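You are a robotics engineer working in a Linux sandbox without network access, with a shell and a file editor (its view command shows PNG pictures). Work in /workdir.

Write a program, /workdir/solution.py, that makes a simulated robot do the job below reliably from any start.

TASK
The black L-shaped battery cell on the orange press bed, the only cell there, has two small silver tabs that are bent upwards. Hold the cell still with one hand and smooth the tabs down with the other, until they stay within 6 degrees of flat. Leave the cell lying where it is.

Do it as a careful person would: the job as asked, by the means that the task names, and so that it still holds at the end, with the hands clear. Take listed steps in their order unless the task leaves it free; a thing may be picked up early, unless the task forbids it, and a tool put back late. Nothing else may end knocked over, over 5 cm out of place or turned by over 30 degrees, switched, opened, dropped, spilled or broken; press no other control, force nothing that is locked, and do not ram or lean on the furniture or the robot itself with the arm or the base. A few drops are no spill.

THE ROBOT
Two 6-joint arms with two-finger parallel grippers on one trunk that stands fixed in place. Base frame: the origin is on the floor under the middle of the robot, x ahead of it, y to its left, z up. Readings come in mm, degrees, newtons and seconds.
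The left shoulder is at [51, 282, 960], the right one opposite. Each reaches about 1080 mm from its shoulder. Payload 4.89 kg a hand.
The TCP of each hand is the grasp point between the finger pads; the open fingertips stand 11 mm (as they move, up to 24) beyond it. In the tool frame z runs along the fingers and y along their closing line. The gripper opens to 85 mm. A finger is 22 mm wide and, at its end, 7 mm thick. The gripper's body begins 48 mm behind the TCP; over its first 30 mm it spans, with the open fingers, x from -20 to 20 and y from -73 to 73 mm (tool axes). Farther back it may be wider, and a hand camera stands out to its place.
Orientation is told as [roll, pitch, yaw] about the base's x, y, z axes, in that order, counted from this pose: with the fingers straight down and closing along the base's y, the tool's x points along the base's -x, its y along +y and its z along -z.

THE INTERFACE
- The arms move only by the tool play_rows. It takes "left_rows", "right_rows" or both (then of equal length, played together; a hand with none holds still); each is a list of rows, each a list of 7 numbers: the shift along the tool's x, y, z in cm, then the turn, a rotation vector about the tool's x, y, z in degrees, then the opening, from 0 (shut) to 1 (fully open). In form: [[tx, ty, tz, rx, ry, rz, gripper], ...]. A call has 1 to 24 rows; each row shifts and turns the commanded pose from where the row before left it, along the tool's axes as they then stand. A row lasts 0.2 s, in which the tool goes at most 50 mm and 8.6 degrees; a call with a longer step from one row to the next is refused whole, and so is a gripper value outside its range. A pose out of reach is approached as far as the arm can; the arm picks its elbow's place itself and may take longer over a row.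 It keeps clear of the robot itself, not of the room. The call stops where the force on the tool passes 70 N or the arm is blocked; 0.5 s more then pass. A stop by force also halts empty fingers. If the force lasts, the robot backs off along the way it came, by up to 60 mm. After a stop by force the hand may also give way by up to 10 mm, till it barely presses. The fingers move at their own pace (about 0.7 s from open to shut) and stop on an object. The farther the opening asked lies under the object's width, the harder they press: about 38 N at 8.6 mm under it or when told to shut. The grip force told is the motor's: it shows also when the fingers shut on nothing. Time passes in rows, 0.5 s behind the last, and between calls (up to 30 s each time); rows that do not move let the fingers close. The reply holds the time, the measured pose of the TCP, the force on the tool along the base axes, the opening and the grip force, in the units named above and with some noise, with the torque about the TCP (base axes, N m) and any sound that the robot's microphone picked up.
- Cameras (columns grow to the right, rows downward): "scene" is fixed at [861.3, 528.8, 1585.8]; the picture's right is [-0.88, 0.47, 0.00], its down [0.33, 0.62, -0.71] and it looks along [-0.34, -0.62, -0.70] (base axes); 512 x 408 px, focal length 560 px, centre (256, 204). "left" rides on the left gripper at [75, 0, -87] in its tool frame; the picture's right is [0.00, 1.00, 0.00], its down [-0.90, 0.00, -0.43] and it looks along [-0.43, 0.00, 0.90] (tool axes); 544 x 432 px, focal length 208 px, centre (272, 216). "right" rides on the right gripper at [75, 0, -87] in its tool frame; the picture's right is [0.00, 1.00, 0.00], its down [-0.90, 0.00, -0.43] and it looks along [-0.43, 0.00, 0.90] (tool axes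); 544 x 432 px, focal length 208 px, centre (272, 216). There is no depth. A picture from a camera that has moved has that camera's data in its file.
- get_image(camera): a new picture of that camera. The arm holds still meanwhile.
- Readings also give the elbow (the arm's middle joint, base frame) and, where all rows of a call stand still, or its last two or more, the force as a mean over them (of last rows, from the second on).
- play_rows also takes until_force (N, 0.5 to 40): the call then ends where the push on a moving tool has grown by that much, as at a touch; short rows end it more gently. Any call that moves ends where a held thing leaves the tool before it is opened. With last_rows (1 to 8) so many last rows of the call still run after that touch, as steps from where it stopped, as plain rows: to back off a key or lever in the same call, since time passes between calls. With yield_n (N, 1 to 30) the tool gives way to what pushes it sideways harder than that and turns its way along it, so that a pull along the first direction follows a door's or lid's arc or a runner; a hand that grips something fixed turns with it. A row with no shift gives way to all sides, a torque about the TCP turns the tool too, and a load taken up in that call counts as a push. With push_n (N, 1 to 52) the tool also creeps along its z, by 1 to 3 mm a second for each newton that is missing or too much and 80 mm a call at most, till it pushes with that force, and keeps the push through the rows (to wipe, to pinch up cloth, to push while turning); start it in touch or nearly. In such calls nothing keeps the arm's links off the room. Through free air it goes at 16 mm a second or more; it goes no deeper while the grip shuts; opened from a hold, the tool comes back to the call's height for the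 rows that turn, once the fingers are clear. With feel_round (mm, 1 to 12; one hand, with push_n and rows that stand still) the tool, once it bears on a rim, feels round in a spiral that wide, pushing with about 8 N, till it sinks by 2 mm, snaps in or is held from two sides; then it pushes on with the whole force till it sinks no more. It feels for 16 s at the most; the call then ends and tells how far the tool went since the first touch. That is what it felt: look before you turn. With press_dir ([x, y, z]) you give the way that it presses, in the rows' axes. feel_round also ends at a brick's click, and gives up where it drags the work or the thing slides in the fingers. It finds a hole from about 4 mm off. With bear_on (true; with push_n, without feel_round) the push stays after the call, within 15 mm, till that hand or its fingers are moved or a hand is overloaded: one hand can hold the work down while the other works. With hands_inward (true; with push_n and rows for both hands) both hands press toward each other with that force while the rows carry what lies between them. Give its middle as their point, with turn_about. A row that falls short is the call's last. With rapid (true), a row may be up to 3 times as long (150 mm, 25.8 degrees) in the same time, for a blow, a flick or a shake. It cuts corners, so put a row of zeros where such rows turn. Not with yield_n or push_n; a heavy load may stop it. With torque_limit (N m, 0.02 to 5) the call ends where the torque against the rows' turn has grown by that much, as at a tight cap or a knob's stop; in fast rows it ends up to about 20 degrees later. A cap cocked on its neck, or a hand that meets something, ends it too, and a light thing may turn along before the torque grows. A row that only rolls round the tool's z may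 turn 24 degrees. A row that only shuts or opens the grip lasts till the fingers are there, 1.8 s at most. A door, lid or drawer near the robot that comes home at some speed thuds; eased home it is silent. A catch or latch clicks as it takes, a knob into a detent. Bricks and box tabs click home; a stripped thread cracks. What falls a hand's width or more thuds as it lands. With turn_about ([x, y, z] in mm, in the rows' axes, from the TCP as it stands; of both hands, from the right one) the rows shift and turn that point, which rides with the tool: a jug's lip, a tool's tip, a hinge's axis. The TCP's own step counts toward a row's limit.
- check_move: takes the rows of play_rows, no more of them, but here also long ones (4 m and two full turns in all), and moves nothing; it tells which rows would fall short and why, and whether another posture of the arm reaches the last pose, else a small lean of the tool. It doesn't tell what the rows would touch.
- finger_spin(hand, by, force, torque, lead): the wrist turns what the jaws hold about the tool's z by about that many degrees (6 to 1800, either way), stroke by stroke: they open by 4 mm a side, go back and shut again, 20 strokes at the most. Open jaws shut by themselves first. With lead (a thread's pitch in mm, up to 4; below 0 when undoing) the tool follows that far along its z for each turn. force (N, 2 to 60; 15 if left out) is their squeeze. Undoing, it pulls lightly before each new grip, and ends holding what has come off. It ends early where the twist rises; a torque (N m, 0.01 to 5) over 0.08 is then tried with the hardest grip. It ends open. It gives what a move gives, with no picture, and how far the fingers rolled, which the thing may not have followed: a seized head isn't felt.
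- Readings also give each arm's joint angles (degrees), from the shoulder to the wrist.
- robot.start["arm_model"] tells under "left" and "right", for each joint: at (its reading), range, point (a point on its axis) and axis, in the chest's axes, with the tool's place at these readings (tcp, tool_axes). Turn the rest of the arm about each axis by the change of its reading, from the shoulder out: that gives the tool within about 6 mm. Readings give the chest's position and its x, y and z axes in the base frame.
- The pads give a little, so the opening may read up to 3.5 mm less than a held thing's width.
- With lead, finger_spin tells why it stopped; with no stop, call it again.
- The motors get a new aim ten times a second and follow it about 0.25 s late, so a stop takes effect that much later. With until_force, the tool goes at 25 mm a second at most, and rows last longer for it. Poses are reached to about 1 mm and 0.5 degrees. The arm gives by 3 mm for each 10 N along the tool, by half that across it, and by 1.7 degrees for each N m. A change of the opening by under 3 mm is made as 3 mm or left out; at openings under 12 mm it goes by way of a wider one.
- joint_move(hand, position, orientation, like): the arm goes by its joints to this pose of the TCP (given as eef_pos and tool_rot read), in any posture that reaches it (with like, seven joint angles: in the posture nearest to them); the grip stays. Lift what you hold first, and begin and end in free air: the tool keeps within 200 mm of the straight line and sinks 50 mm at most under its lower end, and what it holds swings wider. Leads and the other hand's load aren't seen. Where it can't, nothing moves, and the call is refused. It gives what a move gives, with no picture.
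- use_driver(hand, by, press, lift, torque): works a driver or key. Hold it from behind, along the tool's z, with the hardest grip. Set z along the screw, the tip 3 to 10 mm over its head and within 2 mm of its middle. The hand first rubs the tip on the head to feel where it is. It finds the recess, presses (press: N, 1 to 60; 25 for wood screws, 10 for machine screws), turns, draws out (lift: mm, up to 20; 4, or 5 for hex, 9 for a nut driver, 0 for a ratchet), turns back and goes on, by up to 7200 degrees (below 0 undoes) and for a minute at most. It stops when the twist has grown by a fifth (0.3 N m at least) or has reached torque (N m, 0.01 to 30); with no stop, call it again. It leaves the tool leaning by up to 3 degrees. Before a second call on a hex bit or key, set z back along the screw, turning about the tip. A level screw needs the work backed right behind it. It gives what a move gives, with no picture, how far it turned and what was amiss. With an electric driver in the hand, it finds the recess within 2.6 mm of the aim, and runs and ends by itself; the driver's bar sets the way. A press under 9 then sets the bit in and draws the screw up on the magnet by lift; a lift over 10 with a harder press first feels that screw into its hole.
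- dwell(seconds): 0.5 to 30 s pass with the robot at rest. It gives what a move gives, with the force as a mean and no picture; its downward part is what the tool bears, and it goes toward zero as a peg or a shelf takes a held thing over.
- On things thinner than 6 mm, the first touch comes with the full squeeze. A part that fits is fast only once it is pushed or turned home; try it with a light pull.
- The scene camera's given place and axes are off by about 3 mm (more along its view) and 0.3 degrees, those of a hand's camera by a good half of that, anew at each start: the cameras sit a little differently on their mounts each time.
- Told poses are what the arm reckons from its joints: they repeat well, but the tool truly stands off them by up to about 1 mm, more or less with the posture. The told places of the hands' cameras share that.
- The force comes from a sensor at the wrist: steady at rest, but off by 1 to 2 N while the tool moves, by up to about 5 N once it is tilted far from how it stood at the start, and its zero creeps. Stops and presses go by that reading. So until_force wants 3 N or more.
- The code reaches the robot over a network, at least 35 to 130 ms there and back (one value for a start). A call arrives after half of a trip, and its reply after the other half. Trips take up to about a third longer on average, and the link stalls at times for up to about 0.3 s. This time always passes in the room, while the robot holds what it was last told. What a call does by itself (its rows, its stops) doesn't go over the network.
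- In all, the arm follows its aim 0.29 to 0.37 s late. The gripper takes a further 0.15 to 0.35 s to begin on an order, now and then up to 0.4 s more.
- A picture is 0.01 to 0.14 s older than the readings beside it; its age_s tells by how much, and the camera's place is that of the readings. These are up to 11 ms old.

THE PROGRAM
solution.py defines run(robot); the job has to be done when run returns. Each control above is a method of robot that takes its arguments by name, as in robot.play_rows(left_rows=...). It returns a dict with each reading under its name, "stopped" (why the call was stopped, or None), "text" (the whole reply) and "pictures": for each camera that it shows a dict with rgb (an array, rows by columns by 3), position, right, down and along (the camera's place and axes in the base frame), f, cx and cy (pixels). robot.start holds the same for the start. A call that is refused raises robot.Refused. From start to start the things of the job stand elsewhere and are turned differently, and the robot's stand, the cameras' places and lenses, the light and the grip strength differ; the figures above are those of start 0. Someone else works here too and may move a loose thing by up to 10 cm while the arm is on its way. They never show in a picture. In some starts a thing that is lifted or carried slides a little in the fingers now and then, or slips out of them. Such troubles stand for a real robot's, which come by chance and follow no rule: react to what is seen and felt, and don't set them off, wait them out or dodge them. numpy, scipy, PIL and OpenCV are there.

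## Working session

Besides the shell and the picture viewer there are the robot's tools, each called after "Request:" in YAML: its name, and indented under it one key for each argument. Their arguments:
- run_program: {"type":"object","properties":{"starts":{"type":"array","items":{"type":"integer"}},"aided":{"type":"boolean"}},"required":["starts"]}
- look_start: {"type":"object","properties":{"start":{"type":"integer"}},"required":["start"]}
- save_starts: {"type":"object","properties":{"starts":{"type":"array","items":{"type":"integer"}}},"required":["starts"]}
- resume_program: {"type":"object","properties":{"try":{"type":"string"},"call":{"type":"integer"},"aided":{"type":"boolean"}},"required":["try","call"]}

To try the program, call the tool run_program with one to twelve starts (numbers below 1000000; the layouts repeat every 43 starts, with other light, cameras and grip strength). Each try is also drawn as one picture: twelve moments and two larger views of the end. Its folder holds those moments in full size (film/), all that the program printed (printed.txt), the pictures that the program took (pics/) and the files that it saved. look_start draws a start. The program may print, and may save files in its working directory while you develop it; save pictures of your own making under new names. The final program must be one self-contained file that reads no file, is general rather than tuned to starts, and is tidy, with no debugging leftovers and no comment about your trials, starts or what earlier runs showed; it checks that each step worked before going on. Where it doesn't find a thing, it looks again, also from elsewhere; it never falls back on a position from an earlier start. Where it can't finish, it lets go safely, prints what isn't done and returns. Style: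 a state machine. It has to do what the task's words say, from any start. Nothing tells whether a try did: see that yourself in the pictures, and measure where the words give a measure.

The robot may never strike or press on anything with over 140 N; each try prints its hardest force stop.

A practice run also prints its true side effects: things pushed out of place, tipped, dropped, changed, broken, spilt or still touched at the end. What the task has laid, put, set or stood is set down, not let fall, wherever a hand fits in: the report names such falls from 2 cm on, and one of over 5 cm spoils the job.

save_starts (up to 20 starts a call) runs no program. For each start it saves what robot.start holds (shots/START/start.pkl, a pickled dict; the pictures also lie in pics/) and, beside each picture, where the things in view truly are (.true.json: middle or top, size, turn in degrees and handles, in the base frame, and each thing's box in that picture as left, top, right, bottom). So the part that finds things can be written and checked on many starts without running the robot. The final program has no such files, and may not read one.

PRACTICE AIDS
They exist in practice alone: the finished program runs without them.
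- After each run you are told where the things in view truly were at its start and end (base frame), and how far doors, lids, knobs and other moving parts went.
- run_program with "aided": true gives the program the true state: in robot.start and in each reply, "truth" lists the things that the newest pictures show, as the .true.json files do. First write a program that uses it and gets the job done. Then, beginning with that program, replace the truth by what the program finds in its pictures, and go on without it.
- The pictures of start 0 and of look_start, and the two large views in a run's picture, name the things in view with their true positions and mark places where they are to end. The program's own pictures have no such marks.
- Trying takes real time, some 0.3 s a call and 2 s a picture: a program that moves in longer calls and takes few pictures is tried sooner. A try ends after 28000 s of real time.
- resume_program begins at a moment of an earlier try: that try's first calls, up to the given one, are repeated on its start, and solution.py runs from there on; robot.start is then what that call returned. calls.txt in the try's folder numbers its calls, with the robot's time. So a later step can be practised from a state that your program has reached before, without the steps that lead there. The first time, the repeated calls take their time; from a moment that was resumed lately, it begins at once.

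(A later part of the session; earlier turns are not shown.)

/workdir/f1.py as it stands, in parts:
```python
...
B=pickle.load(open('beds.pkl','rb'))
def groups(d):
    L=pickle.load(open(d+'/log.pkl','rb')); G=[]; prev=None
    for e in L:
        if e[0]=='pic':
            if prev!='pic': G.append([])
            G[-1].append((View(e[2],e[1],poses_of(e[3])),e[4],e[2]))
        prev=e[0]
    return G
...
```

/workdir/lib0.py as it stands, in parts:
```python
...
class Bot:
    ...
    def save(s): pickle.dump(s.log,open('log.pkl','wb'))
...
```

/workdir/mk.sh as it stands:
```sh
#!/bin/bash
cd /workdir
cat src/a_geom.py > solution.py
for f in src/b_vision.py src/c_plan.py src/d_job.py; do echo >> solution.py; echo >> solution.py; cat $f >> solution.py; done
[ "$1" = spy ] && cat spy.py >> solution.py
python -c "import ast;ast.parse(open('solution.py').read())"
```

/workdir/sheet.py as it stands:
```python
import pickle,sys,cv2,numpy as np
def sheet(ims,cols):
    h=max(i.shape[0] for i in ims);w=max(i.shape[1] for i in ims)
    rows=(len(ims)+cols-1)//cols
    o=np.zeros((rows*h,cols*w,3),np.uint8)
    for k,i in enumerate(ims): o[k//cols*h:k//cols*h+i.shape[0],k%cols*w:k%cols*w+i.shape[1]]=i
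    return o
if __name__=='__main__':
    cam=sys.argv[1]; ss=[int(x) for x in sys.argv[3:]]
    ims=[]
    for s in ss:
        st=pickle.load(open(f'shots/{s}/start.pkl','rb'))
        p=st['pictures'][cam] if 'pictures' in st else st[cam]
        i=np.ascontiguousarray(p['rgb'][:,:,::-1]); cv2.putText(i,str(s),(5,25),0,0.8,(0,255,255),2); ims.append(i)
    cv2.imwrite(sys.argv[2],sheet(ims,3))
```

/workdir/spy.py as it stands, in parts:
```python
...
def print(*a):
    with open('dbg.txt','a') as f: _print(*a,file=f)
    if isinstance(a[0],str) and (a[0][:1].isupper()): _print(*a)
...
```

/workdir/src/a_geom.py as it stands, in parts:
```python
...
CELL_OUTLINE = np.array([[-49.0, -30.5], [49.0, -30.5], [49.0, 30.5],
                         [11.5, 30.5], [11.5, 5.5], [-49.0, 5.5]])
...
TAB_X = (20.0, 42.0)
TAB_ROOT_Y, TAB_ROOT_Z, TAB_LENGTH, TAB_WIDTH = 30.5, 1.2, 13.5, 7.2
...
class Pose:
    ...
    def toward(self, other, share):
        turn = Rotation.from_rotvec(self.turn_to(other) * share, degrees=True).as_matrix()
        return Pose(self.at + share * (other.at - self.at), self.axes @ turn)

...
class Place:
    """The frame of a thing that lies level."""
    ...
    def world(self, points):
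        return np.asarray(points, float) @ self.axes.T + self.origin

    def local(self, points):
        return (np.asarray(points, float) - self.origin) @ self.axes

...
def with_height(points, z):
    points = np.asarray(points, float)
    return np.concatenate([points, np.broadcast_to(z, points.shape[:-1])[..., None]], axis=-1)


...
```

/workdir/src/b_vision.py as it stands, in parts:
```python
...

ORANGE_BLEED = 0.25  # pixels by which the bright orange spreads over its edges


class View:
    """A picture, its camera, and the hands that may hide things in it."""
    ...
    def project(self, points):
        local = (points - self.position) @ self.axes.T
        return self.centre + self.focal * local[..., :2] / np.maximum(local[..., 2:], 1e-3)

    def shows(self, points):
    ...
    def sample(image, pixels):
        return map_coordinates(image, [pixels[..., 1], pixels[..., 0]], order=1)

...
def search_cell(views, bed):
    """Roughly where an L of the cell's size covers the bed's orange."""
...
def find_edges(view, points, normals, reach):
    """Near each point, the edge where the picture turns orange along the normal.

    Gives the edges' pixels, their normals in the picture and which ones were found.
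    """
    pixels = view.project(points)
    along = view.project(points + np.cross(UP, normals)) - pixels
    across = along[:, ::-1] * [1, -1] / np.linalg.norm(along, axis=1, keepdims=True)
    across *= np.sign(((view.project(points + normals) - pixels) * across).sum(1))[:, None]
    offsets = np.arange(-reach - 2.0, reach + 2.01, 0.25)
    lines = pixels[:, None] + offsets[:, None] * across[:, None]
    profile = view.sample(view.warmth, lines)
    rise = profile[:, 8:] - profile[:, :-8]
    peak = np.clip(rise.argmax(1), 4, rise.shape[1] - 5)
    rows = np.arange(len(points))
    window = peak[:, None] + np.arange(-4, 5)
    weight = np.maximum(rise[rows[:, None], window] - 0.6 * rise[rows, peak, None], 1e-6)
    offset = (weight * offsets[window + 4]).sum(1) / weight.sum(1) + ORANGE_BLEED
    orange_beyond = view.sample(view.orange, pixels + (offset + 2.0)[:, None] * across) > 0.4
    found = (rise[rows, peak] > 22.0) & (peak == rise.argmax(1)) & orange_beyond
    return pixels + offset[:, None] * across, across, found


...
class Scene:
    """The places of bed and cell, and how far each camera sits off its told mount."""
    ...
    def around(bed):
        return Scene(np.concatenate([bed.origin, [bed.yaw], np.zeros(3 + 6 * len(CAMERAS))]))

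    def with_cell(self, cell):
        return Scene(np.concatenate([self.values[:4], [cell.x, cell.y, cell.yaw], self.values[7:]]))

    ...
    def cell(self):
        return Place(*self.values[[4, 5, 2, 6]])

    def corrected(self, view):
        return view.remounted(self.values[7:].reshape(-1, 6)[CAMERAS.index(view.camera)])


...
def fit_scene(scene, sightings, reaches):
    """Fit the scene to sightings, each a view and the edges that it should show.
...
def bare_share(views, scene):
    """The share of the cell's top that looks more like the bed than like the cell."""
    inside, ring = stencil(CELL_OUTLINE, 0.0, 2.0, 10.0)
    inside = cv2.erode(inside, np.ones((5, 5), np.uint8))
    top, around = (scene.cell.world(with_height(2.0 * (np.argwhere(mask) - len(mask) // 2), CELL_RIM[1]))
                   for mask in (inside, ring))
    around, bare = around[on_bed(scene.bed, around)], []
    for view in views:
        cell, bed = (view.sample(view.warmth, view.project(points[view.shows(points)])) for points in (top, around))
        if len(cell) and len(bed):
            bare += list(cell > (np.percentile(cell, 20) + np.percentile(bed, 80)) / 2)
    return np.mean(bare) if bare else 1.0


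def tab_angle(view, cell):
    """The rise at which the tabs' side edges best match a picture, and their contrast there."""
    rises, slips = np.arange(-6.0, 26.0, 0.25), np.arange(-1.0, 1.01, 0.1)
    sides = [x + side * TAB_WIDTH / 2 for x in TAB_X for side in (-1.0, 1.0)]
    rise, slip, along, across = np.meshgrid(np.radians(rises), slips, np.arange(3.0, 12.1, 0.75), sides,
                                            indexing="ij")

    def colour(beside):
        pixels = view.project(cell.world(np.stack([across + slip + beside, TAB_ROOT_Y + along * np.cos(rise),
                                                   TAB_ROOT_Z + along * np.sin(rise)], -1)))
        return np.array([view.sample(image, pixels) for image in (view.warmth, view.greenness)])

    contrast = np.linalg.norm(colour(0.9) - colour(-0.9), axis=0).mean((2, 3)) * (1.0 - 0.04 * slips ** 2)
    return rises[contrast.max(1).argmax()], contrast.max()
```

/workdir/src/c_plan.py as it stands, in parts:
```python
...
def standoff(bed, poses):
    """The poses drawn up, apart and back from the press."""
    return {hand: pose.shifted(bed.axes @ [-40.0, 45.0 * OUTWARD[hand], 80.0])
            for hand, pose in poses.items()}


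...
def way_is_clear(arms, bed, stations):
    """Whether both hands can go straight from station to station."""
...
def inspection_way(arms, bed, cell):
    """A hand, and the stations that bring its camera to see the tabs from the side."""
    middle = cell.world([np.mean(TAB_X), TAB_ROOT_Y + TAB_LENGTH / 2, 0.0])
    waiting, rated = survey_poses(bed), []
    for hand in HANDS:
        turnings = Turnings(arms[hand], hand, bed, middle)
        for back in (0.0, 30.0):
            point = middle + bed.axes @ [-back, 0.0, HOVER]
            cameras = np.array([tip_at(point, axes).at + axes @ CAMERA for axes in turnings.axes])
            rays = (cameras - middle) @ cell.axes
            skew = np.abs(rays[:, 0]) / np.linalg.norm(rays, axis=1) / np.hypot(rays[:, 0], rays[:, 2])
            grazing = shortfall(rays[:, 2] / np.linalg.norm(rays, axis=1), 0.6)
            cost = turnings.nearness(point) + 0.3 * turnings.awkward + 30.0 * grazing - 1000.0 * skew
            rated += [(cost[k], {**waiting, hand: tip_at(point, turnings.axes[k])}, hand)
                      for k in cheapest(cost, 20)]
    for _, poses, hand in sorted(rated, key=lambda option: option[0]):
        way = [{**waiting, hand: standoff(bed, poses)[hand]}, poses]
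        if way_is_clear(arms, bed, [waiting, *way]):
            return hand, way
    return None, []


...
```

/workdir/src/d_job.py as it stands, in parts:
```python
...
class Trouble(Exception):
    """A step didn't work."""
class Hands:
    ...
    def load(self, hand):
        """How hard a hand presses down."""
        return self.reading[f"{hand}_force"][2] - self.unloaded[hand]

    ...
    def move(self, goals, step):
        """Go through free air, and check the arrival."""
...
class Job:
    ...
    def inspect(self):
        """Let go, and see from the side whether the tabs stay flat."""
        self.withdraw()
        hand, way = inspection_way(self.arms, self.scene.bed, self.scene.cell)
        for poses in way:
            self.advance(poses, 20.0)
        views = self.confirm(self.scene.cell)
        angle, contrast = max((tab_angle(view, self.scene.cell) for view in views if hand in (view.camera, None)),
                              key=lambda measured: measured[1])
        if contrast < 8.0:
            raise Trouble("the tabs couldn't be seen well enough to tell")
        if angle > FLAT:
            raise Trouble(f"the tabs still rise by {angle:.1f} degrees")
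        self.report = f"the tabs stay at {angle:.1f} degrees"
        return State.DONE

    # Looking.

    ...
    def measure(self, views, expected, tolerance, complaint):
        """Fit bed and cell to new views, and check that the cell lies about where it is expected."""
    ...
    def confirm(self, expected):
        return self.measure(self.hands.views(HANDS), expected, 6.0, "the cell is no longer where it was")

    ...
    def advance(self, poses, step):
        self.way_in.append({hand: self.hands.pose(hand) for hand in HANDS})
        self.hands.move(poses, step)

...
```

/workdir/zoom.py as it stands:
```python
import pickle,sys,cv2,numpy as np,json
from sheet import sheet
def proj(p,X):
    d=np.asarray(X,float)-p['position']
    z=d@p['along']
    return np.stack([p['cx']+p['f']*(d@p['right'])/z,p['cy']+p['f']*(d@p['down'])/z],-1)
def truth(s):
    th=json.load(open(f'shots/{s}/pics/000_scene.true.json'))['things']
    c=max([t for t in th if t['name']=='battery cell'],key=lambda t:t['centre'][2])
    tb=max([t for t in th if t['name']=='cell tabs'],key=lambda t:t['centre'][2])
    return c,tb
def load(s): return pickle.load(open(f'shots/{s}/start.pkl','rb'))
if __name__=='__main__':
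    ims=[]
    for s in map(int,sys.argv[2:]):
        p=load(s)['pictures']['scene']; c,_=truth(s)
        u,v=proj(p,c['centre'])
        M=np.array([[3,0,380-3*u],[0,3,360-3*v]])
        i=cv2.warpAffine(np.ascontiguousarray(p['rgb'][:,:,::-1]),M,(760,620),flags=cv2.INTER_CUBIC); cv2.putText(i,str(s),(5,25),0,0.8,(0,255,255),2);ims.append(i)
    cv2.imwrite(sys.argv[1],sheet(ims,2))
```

```bash
cd /workdir; cat dev.py f1.py f5.py f6.py dg.py spy.py; python dg.py 017 'start94' | head -80; ls runs/017_start94
```

```text
import pickle,json,time,sys,os
exec(''.join(open('/workdir/src/'+f).read() for f in sorted(os.listdir('/workdir/src')) if f.endswith('.py')))
from zoom import load,truth
from sheet import sheet
def poses_of(r): return {h:Pose(np.array(r[h+'_eef_pos']),about('xyz',r[h+'_tool_rot'])@np.diag([-1.,1,-1])) for h in HANDS}
from dev import *
import glob
B=pickle.load(open('beds.pkl','rb'))
def groups(d):
    L=pickle.load(open(d+'/log.pkl','rb')); G=[]; prev=None
    for e in L:
        if e[0]=='pic':
            if prev!='pic': G.append([])
            G[-1].append((View(e[2],e[1],poses_of(e[3])),e[4],e[2]))
        prev=e[0]
    return G
np.set_printoptions(precision=1,suppress=True,linewidth=200)
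if __name__=='__main__':
  for d in sorted(glob.glob('runs/01[45]_*')):
    s=int(d.split('start')[1]); G=groups(d); bt=np.array([*B[s%43],875,0]); t=time.time()
    V=[g[0] for g in G[0]]; old=[(v,bed_edges) for v in V]
    b,_=search_bed(V); sc,n=fit_scene(Scene.around(b),old,(16,10,5,3,2)); out=[f'{s} {sc.values[:4]-bt}']
    for k,g in enumerate(G[1:5]):
        V=[x[0] for x in g]; old+=[(v,bed_edges) for v in V]
        if k==0:
            sc,n=fit_scene(sc,old,(8,4,2)); c,score=search_cell([sc.corrected(v) for v in V],sc.bed); sc=sc.with_cell(c)
        sc,n=fit_scene(sc,old+[(v,cell_edges) for v in V],(6,3,2,2))
        tr=g[0][1]; c=sc.cell; e=np.array([c.x-tr[0][0],c.y-tr[0][1],c.z-875,(c.yaw-tr[1]+180)%360-180]); m=n[-len(V):].sum(0)
        out.append(f'{e} {m[0]}/{m[1]}')
    print(*out,'bed',sc.values[:4]-bt,'%.0fs'%(time.time()-t),sep=' | ')
from f3 import *
import sys
def est(v,c,p,d=1.0,W=3.5,pen=0.1,lum=0.0,z0=1.0,s0=3.0,s1=12.0,pw=1.0,xs=TAB_X):
    rgb=p['rgb'].astype(np.float32); r,g,b=np.moveaxis(rgb,-1,0)
    F=[r-b,g-(r+b)/2,lum*(r+g+b)/3]
    A=np.radians(np.arange(-6,26,.25))[:,None,None,None]; D=np.arange(-1,1.01,.1)[None,:,None,None]; S=np.arange(s0,s1+.01,.75)[None,None,:,None]
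    E=np.array([x+sd*W for x in xs for sd in(-1,1)])
    def col(o):
        P=np.stack(np.broadcast_arrays(E+D+o,TAB_ROOT_Y+S*np.cos(A),z0+S*np.sin(A)),-1); px=v.project(c.world(P))
        return np.stack([v.sample(f,px) for f in F],-1)
    con=np.linalg.norm(col(d)-col(-d),axis=-1)**pw
    sc=con.mean((2,3))**(1/pw)*(1-pen*D[:,:,0,0]**2)
    i,j=np.unravel_index(sc.argmax(),sc.shape)
    return np.degrees(A.ravel()[i]),D.ravel()[j],sc[i,j]
if __name__=='__main__':
  C=cases(sys.argv[1] if len(sys.argv)>1 else 'runs/01[45]_*'); tr=np.array([x[3] for x in C]); print(tr); I=np.array([x[-1] for x in C])
  for kw in [{},dict(pen=0),dict(pen=0.3),dict(pen=1),dict(d=.7),dict(d=1.4),dict(lum=.5),dict(pw=.5),dict(pw=2),dict(W=3.75),dict(s0=2),dict(z0=1.3),dict(z0=.7)]:
    e=np.array([est(x[1],x[2],x[4],**kw) for x in C]); er=e[:,0]-tr
    print(kw,er if len(C)<16 else '','insp mean %.2f sd %.2f max %.1f'%(er[I].mean(),er[I].std(),np.abs(er[I]).max()))
    if not kw: print('   shift',e[:,1],'con',e[:,2].round())
from f1 import *
from f5 import est
def replay(d):
    s=int(d.split('start')[1]); G=groups(d); bt=np.array([*B[s%43],875,0]); old=[x[0] for x in G[0]]
    sc,n=fit_scene(Scene.around(Place(*bt)),[(v,bed_edges) for v in old],(8,4,2)); out=[]; bs=[]; sh=[]; moved=[]
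    for g in G[1:]:
        V=[x[0] for x in g]; tr=g[0][1]
        if tr is None: continue
        S=[(v,bed_edges) for v in old+V]+[(v,cell_edges) for v in V]
        c0=Place(*tr[0][:2],875,tr[1])
        sc,n=fit_scene(sc.with_cell(c0),S,(6,3,2,2)); old=(old+V)[-12:]
        W=[sc.corrected(v) for v in V]; bs.append(bare_share(W,sc)); sh.append(agreeing_share(n[-len(V):]))
        if len(g)==2 and len(moved)<2:
            s2,n2=fit_scene(sc.with_cell(c0.shifted(c0.axes[:,0]*15*(1 if moved else -1))),S,(6,3,2,2))
            moved.append((round(float(agreeing_share(n2[-2:])),2),round(float(bare_share([s2.corrected(v) for v in V],s2)),2),round(float(s2.cell.distance_to(c0)))))
        for w,x in zip(W,g):
            r=sc.cell.local(w.position)-[31,36,0]; skew=208*abs(r[0])/np.linalg.norm(r)/np.hypot(r[0],r[2])
            if tr[2]<12 and skew>1.0 and w.camera!='scene' and poses_of_ok(x): out.append((d[5:],w,sc.cell,tr[2],x[2],skew))
    print(d[5:],'bare %.3f share %.2f'%(max(bs),min(sh)),moved)
    return out
def poses_of_ok(x): return sum(b[0][2]<930 for b in x[0].balls if b[1]==14 )<2
if __name__=='__main__':
  C=[c for d in sorted(glob.glob(sys.argv[1])) for c in replay(d)]
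  pickle.dump([(c[0],c[1].__dict__,(c[2].x,c[2].y,c[2].z,c[2].yaw),*c[3:]) for c in C],open('insp_%s.pkl'%sys.argv[2],'wb'))
  tr=np.array([x[3] for x in C]); print([c[0][-2:] for c in C]); print(np.array([tab_angle(x[1],x[2])[0] for x in C])-tr)
  for kw in [{},dict(pen=0),dict(pen=0.03),dict(pen=0.3),dict(d=.7),dict(d=1.3),dict(pw=.5),dict(pw=2),dict(W=3.8),dict(W=3.3),dict(s0=4),dict(s1=12.8)]:
    e=np.array([est(x[1],x[2],x[4],**{**dict(z0=1.2,W=3.6,d=.9),**kw}) for x in C]); er=e[:,0]-tr
    print(kw,'mean %.2f sd %.2f max %.1f'%(er.mean(),er.std(),np.abs(er).max()))
import sys,re,glob
for d in sorted(glob.glob('runs/'+sys.argv[1]+'_*')):
    t=open(d+'/dbg.txt').read()
    t=re.sub(r'(\d\.\d\d)\d+',r'\1',t).replace('np.float64','')
    if len(sys.argv)>2: t='\n'.join(l for l in t.split('\n') if re.search(sys.argv[2],l))
    print('==',d[5:],t.replace('\n',' | '))


# ---- development spy
import pickle as _pk
_run=run
class _Spy:
    def __init__(s,r): s.r=r; s.start=r.start; s.Refused=r.Refused; s.log=[]; s.last=r.start
    def tru(s,r):
        th=r.get('truth')
        if not th: return None
        try:
            c=max([t for t in th if t['name']=='battery cell'],key=lambda t:t['centre'][2]); tb=max([t for t in th if t['name']=='cell tabs'],key=lambda t:t['centre'][2])
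            return c['centre'],c['yaw'],tb['now']
        except Exception: return None
    def play_rows(s,**k):
        r=s.r.play_rows(**k); s.last=r
        s.log.append(('play',{a:b for a,b in k.items()},{a:b for a,b in r.items() if a not in('pictures','truth')},s.tru(r)))
        if VERB and ('push_n' in k or 'until_force' in k): print('   T',s.tru(r))
        return r
    def get_image(s,camera):
        r=s.r.get_image(camera=camera)
        s.log.append(('pic',camera,r['pictures'][camera],{a:b for a,b in s.last.items() if a not in('pictures','truth')},s.tru(r)))
        return r
    def dwell(s,**k):
        r=s.r.dwell(**k); s.last=r; return r
    def __getattr__(s,a): return getattr(s.r,a)
VERB=True
_print=print
def print(*a):
    with open('dbg.txt','a') as f: _print(*a,file=f)
    if isinstance(a[0],str) and (a[0][:1].isupper()): _print(*a)
def run(robot):
    s=_Spy(robot)
    np.set_printoptions(precision=1,suppress=True)
    Place.__repr__=lambda p:f'({p.x:.1f} {p.y:.1f} {p.z:.1f} {p.yaw:.1f})'
    try: _run(s)
    finally: _pk.dump(s.log,open('log.pkl','wb'))

def _wrap(name,fmt):
    f=globals()[name]
    def g(*a):
        r=f(*a); print(name,fmt(r,*a)); return r
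    globals()[name]=g
_wrap('tab_angle',lambda r,*a:r); _wrap('search_bed',lambda r,*a:r); _wrap('search_cell',lambda r,*a:r)
_wrap('bare_share',lambda r,v,s:(round(r,3),s.cell)); _wrap('agreeing_share',lambda r,*a:round(r,2))
_wrap('choose_plan',lambda p,*a:p and (p.holder,p.hold_point,np.round(p.strokes,1).tolist()))
_press=Hands.press
def _p(s,h,*a,**k):
    _press(s,h,*a,**k); print('press',h,s.pose(h).tip,s.reading[h+'_force'],s.unloaded[h])
Hands.press=_p
== 017_start87 
== 017_start88 
== 017_start89 
== 017_start92 
== 017_start94 
== 017_start96 
== 017_start97 
== 017_start98 
calls.txt
dbg.txt
film
film.png
log.pkl
pics
printed.txt
solution.py
```

```bash
cd /workdir; cat runs/017_start94/dbg.txt | cut -c1-200; cat > g1.py <<'E'
from f1 import *
from PIL import Image
G=groups('runs/017_start94')
print([len(g) for g in G])
c=Place(746,-9,875,-73)
ims=[]
for k in (5,10,15):
    v,_,p=G[k][1]
    mid=c.world([31,36,0]); px=v.project(mid); print(v.camera,c.local(v.position)-[31,36,0],px)
    x,y=px.astype(int)
    im=Image.fromarray(p['rgb'][y-35:y+35,x-45:x+45]).resize((630,490),Image.LANCZOS); ims.append(np.array(im))
Image.fromarray(np.vstack([np.hstack(ims[:2]),np.hstack([ims[2],np.array(Image.fromarray(G[5][1][2]['rgb']).resize((630,490)))])])).save('v/a.png')
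E
python g1.py
```

```text
search_bed ((774.0 -52.0 876.0 0.0), np.float32(3.8234022))
agreeing_share 0.95
search_cell (748.8 -7.2 874.1 288.0)
agreeing_share 1.0
bare_share (np.float64(0.0), (747.3 -7.2 873.5 286.7))
choose_plan ('left', (-37.0, -19.0), [[20.0, 4.0, 12.5], [42.0, 4.0, 12.5]])
agreeing_share 1.0
bare_share (np.float64(0.0), (746.6 -8.2 873.1 287.0))
agreeing_share 0.97
bare_share (np.float64(0.0), (746.7 -8.2 872.9 286.9))
   T None
   T None
press left [718.   21.6 878.6] [1.0, 0.4, 11.3] -1.0
agreeing_share 0.9
bare_share (np.float64(0.0), (746.6 -8.3 873.0 286.9))
   T None
   T None
press right [794.  -15.1 873.5] [1.0, 0.3, 3.9] -0.1
   T None
   T None
press right [800.2 -36.2 873.6] [0.3, 0.8, 3.9] 0.2
agreeing_share 0.97
bare_share (np.float64(0.0), (745.4 -8.0 873.3 286.8))
tab_angle (np.float64(9.25), np.float64(52.60291858520508))
INSPECT: the tabs still rise by 9.2 degrees
search_cell (746.9 -8.3 873.4 288.1)
agreeing_share 1.0
bare_share (np.float64(0.0), (745.3 -7.5 873.3 286.7))
choose_plan ('left', (-37.0, -19.0), [[20.0, 4.0, 12.5], [42.0, 4.0, 12.5]])
agreeing_share 0.99
bare_share (np.float64(0.0), (745.6 -8.2 873.6 286.9))
agreeing_share 0.97
bare_share (np.float64(0.0), (745.1 -8.4 873.6 286.9))
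   T None
   T None
press left [715.8  21.6 878.5] [0.6, 0.6, 10.7] -1.1
agreeing_share 0.93
bare_share (np.float64(0.0), (745.2 -8.3 873.6 286.9))
   T None
   T None
press right [791.6 -16.8 873.9] [-2.1, -0.4, 5.8] 0.3
   T None
   T None
press right [797.6 -38.4 874. ] [-1.8, 0.4, 5.2] 0.2
agreeing_share 0.96
bare_share (np.float64(0.0), (745.1 -8.4 873.7 286.8))
tab_angle (np.float64(7.0), np.float64(51.24976261138916))
INSPECT: the tabs still rise by 7.0 degrees
search_cell (746.8 -8.4 873.6 288.2)
agreeing_share 1.0
bare_share (np.float64(0.0), (745.4 -7.7 873.5 286.8))
choose_plan ('left', (-37.0, -19.0), [[20.0, 4.0, 12.5], [42.0, 4.0, 12.5]])
agreeing_share 1.0
bare_share (np.float64(0.0), (745.4 -8.5 873.7 286.9))
agreeing_share 0.96
bare_share (np.float64(0.0), (745.5 -8.6 873.7 286.9))
   T None
   T None
press left [716.3  21.1 878.5] [1.1, 0.0, 11.3] -0.7
agreeing_share 0.93
bare_share (np.float64(0.0), (745.4 -8.6 873.6 286.9))
   T None
   T None
press right [790.4 -13.9 873.5] [-3.1, 0.1, 7.2] 1.2
   T None
   T None
press right [797.  -34.6 873.5] [-2.4, 0.2, 7.1] 0.7
agreeing_share 0.94
bare_share (np.float64(0.0), (745.2 -8.2 873.9 286.9))
tab_angle (np.float64(7.5), np.float64(45.08004786987305))
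INSPECT: the tabs still rise by 7.5 degrees
Not done: flattening the tabs, as the tabs still rise by 7.5 degrees.
[3, 3, 2, 2, 2, 2, 3, 2, 2, 2, 2, 3, 2, 2, 2, 2]
right [108.1 -25.   74.1] [250.6 182.3]
right [107.7 -26.   75.6] [250.2 180.9]
right [107.  -26.8  75.8] [249.2 179.2]
```

View /workdir/v/a.png

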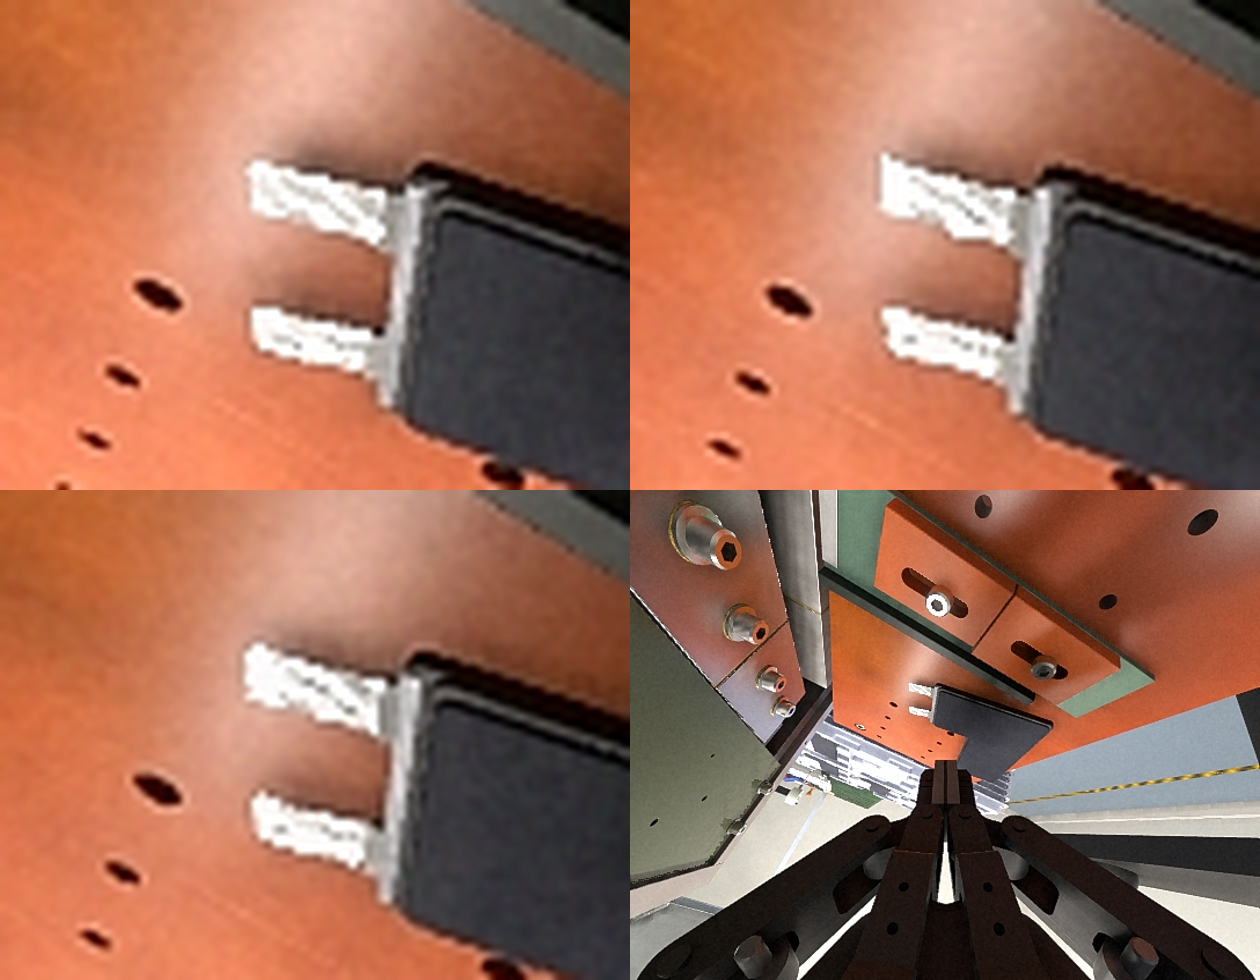

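```bash
cd /workdir; cat > g2.py <<'E'
from f1 import *
from PIL import Image, ImageDraw
def replay(d):
    """unaided replay: yields (view, scene, picture) for inspections"""
    s=int(d.split('start')[1]); G=groups(d); old=[x[0] for x in G[0]]
    bt=np.array([*B[s%43],875,0])
    sc,n=fit_scene(Scene.around(Place(*bt)),[(v,bed_edges) for v in old],(8,4,2)); out=[]
    for k,g in enumerate(G[1:]):
        V=[x[0] for x in g]
        if len(g)==3:
            sc,_=fit_scene(sc,[(v,bed_edges) for v in old+V],(8,4,2))
            sc=sc.with_cell(search_cell([sc.corrected(v) for v in V],sc.bed))
        S=[(v,bed_edges) for v in old+V]+[(v,cell_edges) for v in V]
        sc,n=fit_scene(sc,S,(6,3,2,2)); old=(old+V)[-12:]
        if len(g)==2:
            low=[b[0][2]<930 for b in V[0].balls if b[1]==14 and True]
            tips=[b[0][2]<935 for b in V[0].balls if b[1]==14][::1]
            P=[poses for poses in [None]]
            out.append((k+1,[sc.corrected(v) for v in V],sc,[x[2] for x in g]))
    return out
if __name__=='__main__':
  R=replay('runs/017_start94'); ims=[]
  for k,W,sc,P in R:
    if k not in (5,10,15): continue
    v,p,c=W[1],P[1],sc.cell
    print(k,c,tab_angle(v,c),sc.values[13:19])
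    x,y=v.project(c.world([31,36,0])).astype(int); Z=14
    im=Image.fromarray(p['rgb'][y-20:y+15,x-20:x+25]).resize((45*Z,35*Z),Image.NEAREST); D=ImageDraw.Draw(im)
    def dr(pts,col): D.line([tuple(q) for q in (v.project(c.world(pts))-[x-20,y-20]+.5)*Z],fill=col)
    for a,col in((4.6,'blue'),):
      for X in TAB_X:
        a_=np.radians(a); dr([[X+sd*3.6,30.5+s*np.cos(a_),1.2+s*np.sin(a_)] for sd,s in((-1,0),(-1,13.5),(1,13.5),(1,0))],col)
    for z in (0.2,3): dr(with_height(np.vstack([CELL_OUTLINE,CELL_OUTLINE[:1]]),z),'green')
    ims.append(np.array(im))
  Image.fromarray(np.vstack([np.hstack(ims[:2]),np.hstack([ims[2],ims[2]*0])])).save('v/a.png')
E
python g2.py
```

```text
5 Place(x=np.float64(745.3684852205057), y=np.float64(-7.955894626429187), z=np.float64(873.3042361303254), yaw=np.float64(286.7529205412528)) (np.float64(9.25), np.float64(52.6016109375)) [-0.3 -0.6 -1.   0.3 -0.2  0.1]
10 Place(x=np.float64(745.147204173597), y=np.float64(-8.360799633318138), z=np.float64(873.7345301948138), yaw=np.float64(286.81915678027025)) (np.float64(7.0), np.float64(51.25031776428223)) [-0.5 -0.2 -1.4  0.3 -0.1  0. ]
15 Place(x=np.float64(745.1570742710107), y=np.float64(-8.210447490538556), z=np.float64(873.9094702366948), yaw=np.float64(286.87460133555754)) (np.float64(7.5), np.float64(45.07971053466797)) [-0.6 -0.3 -1.6  0.3 -0.1  0. ]
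```

View /workdir/v/a.png

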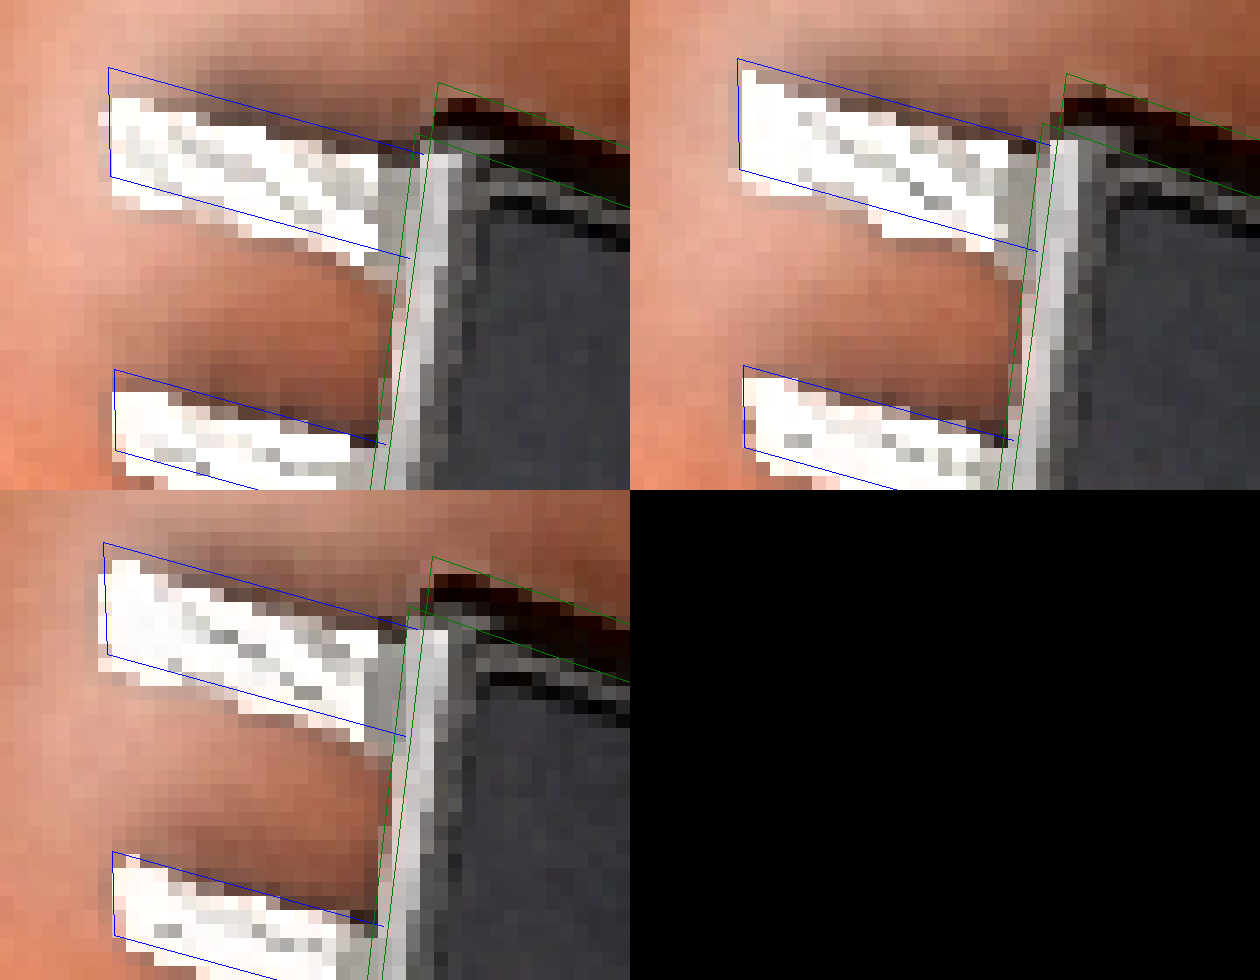

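```bash
cd /workdir; cat > g3.py <<'E'
from g2 import *
import multiprocessing as mp
def one(d):
    out=[]
    try: R=replay(d)
    except Exception as e: print(d,e); return out
    G=groups(d)
    for k,W,sc,P in R:
        tr=G[k][0][1]
        tips=[b[0][2]<940 for b in W[0].balls if b[1]==14]
        # inspection: exactly one hand low
        if sum(tips)!=1: continue
        i=int(np.argmax(tips))
        ang=tr[2] if tr is not None else 4.6
        out.append((d[5:],k,W[i].__dict__,(sc.cell.x,sc.cell.y,sc.cell.z,sc.cell.yaw),ang,P[i]))
    return out
if __name__=='__main__':
    D=sorted(d for pat in sys.argv[2:] for d in glob.glob(pat) if os.path.exists(d+'/log.pkl'))
    with mp.Pool(4) as p: C=[c for r in p.map(one,D) for c in r]
    print([(c[0],c[1],round(c[4],1)) for c in C]); pickle.dump(C,open(sys.argv[1],'wb'))
E
nproc; time python g3.py insp_b.pkl 'runs/01[4567]_*'
```

```text
2
[('016_start47', 5, 4.6), ('016_start52', 5, 4.6), ('016_start60', 5, 4.6), ('016_start60', 10, 4.6), ('016_start60', 15, 4.6), ('016_start69', 5, 4.6), ('016_start79', 6, 4.6), ('016_start84', 5, 4.6), ('016_start84', 10, 4.6), ('017_start87', 5, 4.6), ('017_start88', 5, 4.6), ('017_start89', 6, 4.6), ('017_start92', 5, 4.6), ('017_start94', 5, 4.6), ('017_start94', 10, 4.6), ('017_start94', 15, 4.6), ('017_start96', 5, 4.6), ('017_start97', 5, 4.6), ('017_start98', 5, 4.6)]
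real	0m29.899s
user	0m55.988s
sys	0m1.322s
```

```bash
cd /workdir; cat > g4.py <<'E'
from dev import *
np.set_printoptions(precision=1,suppress=True,linewidth=220)
def load_cases(*fs):
    C=[]
    for f in fs:
        for c in pickle.load(open(f,'rb')):
            v=View.__new__(View); v.__dict__=c[2]; C.append((c[0],v,Place(*c[3]),c[4],c[5]))
    return C
def est(v,c,p,d=.9,W=3.6,pen=0.04,R=1.0,lum=0.0,z0=1.2,s0=3.0,s1=12.0,pw=1.0,ds=.75):
    rgb=p['rgb'].astype(np.float32); r,g,b=np.moveaxis(rgb,-1,0)
    F=[r-b,g-(r+b)/2,lum*(r+g+b)/3]
    A=np.radians(np.arange(-6,26,.25))[:,None,None,None]; D=np.arange(-R,R+.01,.1)[None,:,None,None]; S=np.arange(s0,s1+.01,ds)[None,None,:,None]
    E=np.array([x+sd*W for x in TAB_X for sd in(-1,1)])
    def col(o):
        P=np.stack(np.broadcast_arrays(E+D+o,TAB_ROOT_Y+S*np.cos(A),z0+S*np.sin(A)),-1); px=v.project(c.world(P))
        return np.stack([v.sample(f,px) for f in F],-1)
    con=np.linalg.norm(col(d)-col(-d),axis=-1)**pw
    sc=con.mean((2,3))**(1/pw)*(1-pen*D[:,:,0,0]**2)
    i,j=np.unravel_index(sc.argmax(),sc.shape)
    return np.degrees(A.ravel()[i]),D.ravel()[j],sc[i,j]
if __name__=='__main__':
  C=load_cases('insp_b.pkl'); tr=np.array([c[3] for c in C]); print([c[0][-2:] for c in C])
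  for kw in [{},dict(R=2.5),dict(R=2.5,pen=0),dict(R=2.5,pen=0.01),dict(R=2.5,pen=0,lum=.5),dict(R=2.5,pen=0,lum=1),dict(R=2.5,pen=0,d=.6),dict(R=2.5,pen=0,d=1.3),dict(R=2.5,pen=0,s0=1),dict(R=2.5,pen=0,s0=2,s1=13),dict(R=2.5,pen=0,pw=2),dict(R=2.5,pen=0,pw=.5)]:
    e=np.array([est(c[1],c[2],c[4],**kw) for c in C]); er=e[:,0]-tr
    print(kw,'\n  ',er,'mean %.2f sd %.2f max %.1f'%(er.mean(),er.std(),np.abs(er).max()))
    if kw==dict(R=2.5,pen=0): print('   slip',e[:,1],'\n con',e[:,2].round())
E
python g4.py
```

```text
['47', '52', '60', '60', '60', '69', '79', '84', '84', '87', '88', '89', '92', '94', '94', '94', '96', '97', '98']
{} 
   [-0.3  0.2  0.2 -0.1  0.7  0.2 -0.6  1.2  0.7 -0.1  0.9  0.4 -1.1  4.7  2.4  2.9  1.2 -0.1  1.2] mean 0.74 sd 1.32 max 4.7
{'R': 2.5} 
   [-0.3  0.2  0.2 -0.1  0.7  0.2 -0.6  1.2  0.7 -0.1  0.9  0.4 -1.1  4.7  2.4  2.9  1.2 -0.1  1.2] mean 0.74 sd 1.32 max 4.7
{'R': 2.5, 'pen': 0} 
   [-0.9 -0.3 -0.9 -1.1 -0.3 -0.3 -0.1  0.2 -0.3  0.4 -0.6  0.4 -2.6  3.9  0.2  1.2 -0.9 -0.6  1.2] mean -0.09 sd 1.24 max 3.9
   slip [ 0.2  0.3  0.3  0.3  0.3 -0.2  0.1  0.4  0.5 -0.1  0.7 -0.1 -0.7 -0.6 -1.  -0.8 -0.6 -0.3  0. ] 
 con [48. 63. 65. 62. 64. 48. 40. 41. 41. 38. 48. 46. 28. 53. 52. 46. 42. 46. 53.]
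{'R': 2.5, 'pen': 0.01} 
   [-0.9 -0.3 -0.3 -0.6  0.2 -0.3 -0.6  0.7  0.2  0.4 -0.6  0.4 -1.8  3.9  0.9  1.4  0.2 -0.1  1.2] mean 0.19 sd 1.15 max 3.9
{'R': 2.5, 'pen': 0, 'lum': 0.5} 
   [-1.3 -0.9 -0.9 -1.6 -0.9 -0.1 -1.3  0.2 -0.9 -0.9 -0.6 -0.1 -0.9  2.7  0.4  0.7 -0.1 -0.6  0.9] mean -0.32 sd 0.97 max 2.7
{'R': 2.5, 'pen': 0, 'lum': 1} 
   [-1.6 -0.1 -1.6 -1.3 -1.6 -0.1 -1.6  0.2 -1.8 -0.9 -0.6  0.2 -0.3  2.7  0.4  0.2 -0.1 -0.6 -0.6] mean -0.49 sd 1.03 max 2.7
{'R': 2.5, 'pen': 0, 'd': 0.6} 
   [ 0.7 -1.8 -0.9 -1.1 -0.3 -0.6  0.7  0.7 -1.6  1.2 -1.8  1.4 -1.6  2.9 -0.1  1.7 -1.3  0.2  0.9] mean -0.06 sd 1.31 max 2.9
{'R': 2.5, 'pen': 0, 'd': 1.3} 
   [-1.3 -0.9 -1.1 -0.6 -0.1 -0.1  0.4 -0.6 -0.6  0.4  0.2  0.9 -3.8  4.7  1.4  1.7 -0.1  0.4  1.7] mean 0.12 sd 1.62 max 4.7
{'R': 2.5, 'pen': 0, 's0': 1} 
   [-0.9 -1.8 -0.1 -0.6 -0.6 -0.3  0.7  0.2 -0.1  0.7 -0.3  1.2 -3.3  3.9  1.2  2.4 -1.1 -0.6 -0.1] mean 0.01 sd 1.49 max 3.9
{'R': 2.5, 'pen': 0, 's0': 2, 's1': 13} 
   [-1.3 -1.3 -0.9 -0.9 -0.6 -0.6  0.2 -0.1 -0.9 -0.1 -0.6 -0.1 -3.3  3.4  0.4  1.7 -0.9 -0.1  0.4] mean -0.30 sd 1.29 max 3.4
{'R': 2.5, 'pen': 0, 'pw': 2} 
   [-0.9 -1.1 -0.6 -0.9 -0.1 -0.1  0.2  0.2 -0.3 -0.1 -1.6  0.9 -2.8  3.4  0.4  1.4  0.2 -0.6  1.2] mean -0.07 sd 1.26 max 3.4
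{'R': 2.5, 'pen': 0, 'pw': 0.5} 
   [-0.9 -0.3 -0.9 -1.3 -0.1 -0.3 -0.3  0.2 -0.3  0.7 -0.3  0.4 -2.8  3.7  0.4  0.9 -0.9 -0.6  1.4] mean -0.09 sd 1.25 max 3.7
```

```bash
cd /workdir; python - <<'E'
import re
def sub(f,a,b):
    t=open(f).read(); assert t.count(a)==1,(f,a,t.count(a)); open(f,'w').write(t.replace(a,b))
V='src/b_vision.py'; P='src/c_plan.py'; J='src/d_job.py'
sub(V,'''        cell, bed = (view.sample(view.warmth, view.project(points[view.shows(points)])) for points in (top, around))
        if len(cell) and len(bed):
            bare += list(cell > (np.percentile(cell, 20) + np.percentile(bed, 80)) / 2)
''','''        cell, bed = (view.sample(view.warmth, view.project(p[view.shows(p)])) for p in (top, around))
        if len(cell) and len(bed):
            black, orange = np.percentile(cell, 20), np.percentile(bed, 80)
            if orange - black > LEAST_STEP:
                bare += list(cell > (black + orange) / 2)
''')
sub(V,'''ORANGE_BLEED = 0.25  # pixels by which the bright orange spreads over its edges
''','''ORANGE_BLEED = 0.25  # pixels by which the bright orange spreads over its edges
LEAST_STEP = 22.0    # by how much the bed looks warmer than what borders it
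''')
sub(V,"(rise[rows, peak] > 22.0)","(rise[rows, peak] > LEAST_STEP)")
t=open(V).read(); t=t[:t.index('def tab_angle')]+'''def tab_angle(views, cell):
    """The rise at which the tabs' side edges best match the pictures, and their contrast there."""
    rises, slips = np.arange(-6.0, 26.0, 0.25), np.arange(-1.5, 1.51, 0.1)
    sides = [x + side * TAB_WIDTH / 2 for x in TAB_X for side in (-1.0, 1.0)]
    rise, slip, along, across = np.meshgrid(np.radians(rises), slips, np.arange(3.0, 12.1, 0.75), sides,
                                            indexing="ij")
    edges = np.stack([across + slip, TAB_ROOT_Y + along * np.cos(rise), TAB_ROOT_Z + along * np.sin(rise)], -1)

    def colour(view, beside):
        pixels = view.project(cell.world(edges + [beside, 0.0, 0.0]))
        return np.array([view.sample(image, pixels) for image in (view.warmth, view.greenness)])

    steps = [np.linalg.norm(colour(view, 0.9) - colour(view, -0.9), axis=0) for view in views]
    contrast = np.mean(steps, (0, 3, 4)) * (1.0 - 0.01 * slips ** 2)
    return rises[contrast.max(1).argmax()], contrast.max()
'''; open(V,'w').write(t)
sub(P,'''    """A hand, and the stations that bring its camera to see the tabs from the side."""''','''    """A hand, and the two stations that bring its camera to see the tabs from the side; or None."""''')
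sub(P,'''        way = [{**waiting, hand: standoff(bed, poses)[hand]}, poses]
        if way_is_clear(arms, bed, [waiting, *way]):
            return hand, way
    return None, []
''','''        before = {**waiting, hand: standoff(bed, poses)[hand]}
        if way_is_clear(arms, bed, [waiting, before, poses]):
            return hand, before, poses
    return None
''')
sub(J,'''        hand, way = inspection_way(self.arms, self.scene.bed, self.scene.cell)
        for poses in way:
            self.advance(poses, 20.0)
        views = self.confirm(self.scene.cell)
        angle, contrast = max((tab_angle(view, self.scene.cell) for view in views if hand in (view.camera, None)),
                              key=lambda measured: measured[1])
''','''        way = inspection_way(self.arms, self.scene.bed, self.scene.cell)
        if way is None:
            raise Trouble("there is no room to see the tabs from the side")
        hand, before, close = way
        self.advance(before, 20.0)
        self.advance(close, 20.0)
        # The tabs span few pixels, so they are measured over several pictures a little apart.
        views = []
        for share in np.linspace(0.0, 0.175, 6):
            self.hands.move({hand: close[hand].toward(before[hand], share)}, 20.0)
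            views += self.hands.views([hand])
        views = self.measure(views, self.scene.cell, 6.0, "the cell is no longer where it was")
        angle, contrast = tab_angle(views, self.scene.cell)
''')
E
cat > g5.py <<'E'
from f1 import *
d='runs/017_start89'; G=groups(d); old=[x[0] for x in G[0]]
sc,n=fit_scene(Scene.around(Place(*B[89%43],875,0)),[(v,bed_edges) for v in old],(8,4,2))
V=[x[0] for x in G[1]]
sc,_=fit_scene(sc,[(v,bed_edges) for v in old+V],(8,4,2)); sc=sc.with_cell(search_cell([sc.corrected(v) for v in V],sc.bed))
sc,n=fit_scene(sc,[(v,bed_edges) for v in old+V]+[(v,cell_edges) for v in V],(6,3,2,2)); W=[sc.corrected(v) for v in V]
print(n[-3:],bare_share(W,sc),[bare_share([w],sc) for w in W])
E
python g5.py; ./mk.sh spy
```

```text
[[134 134]
 [114 134]
 [  0  52]] 0.0 [np.float64(0.0), np.float64(0.0), 1.0]
```

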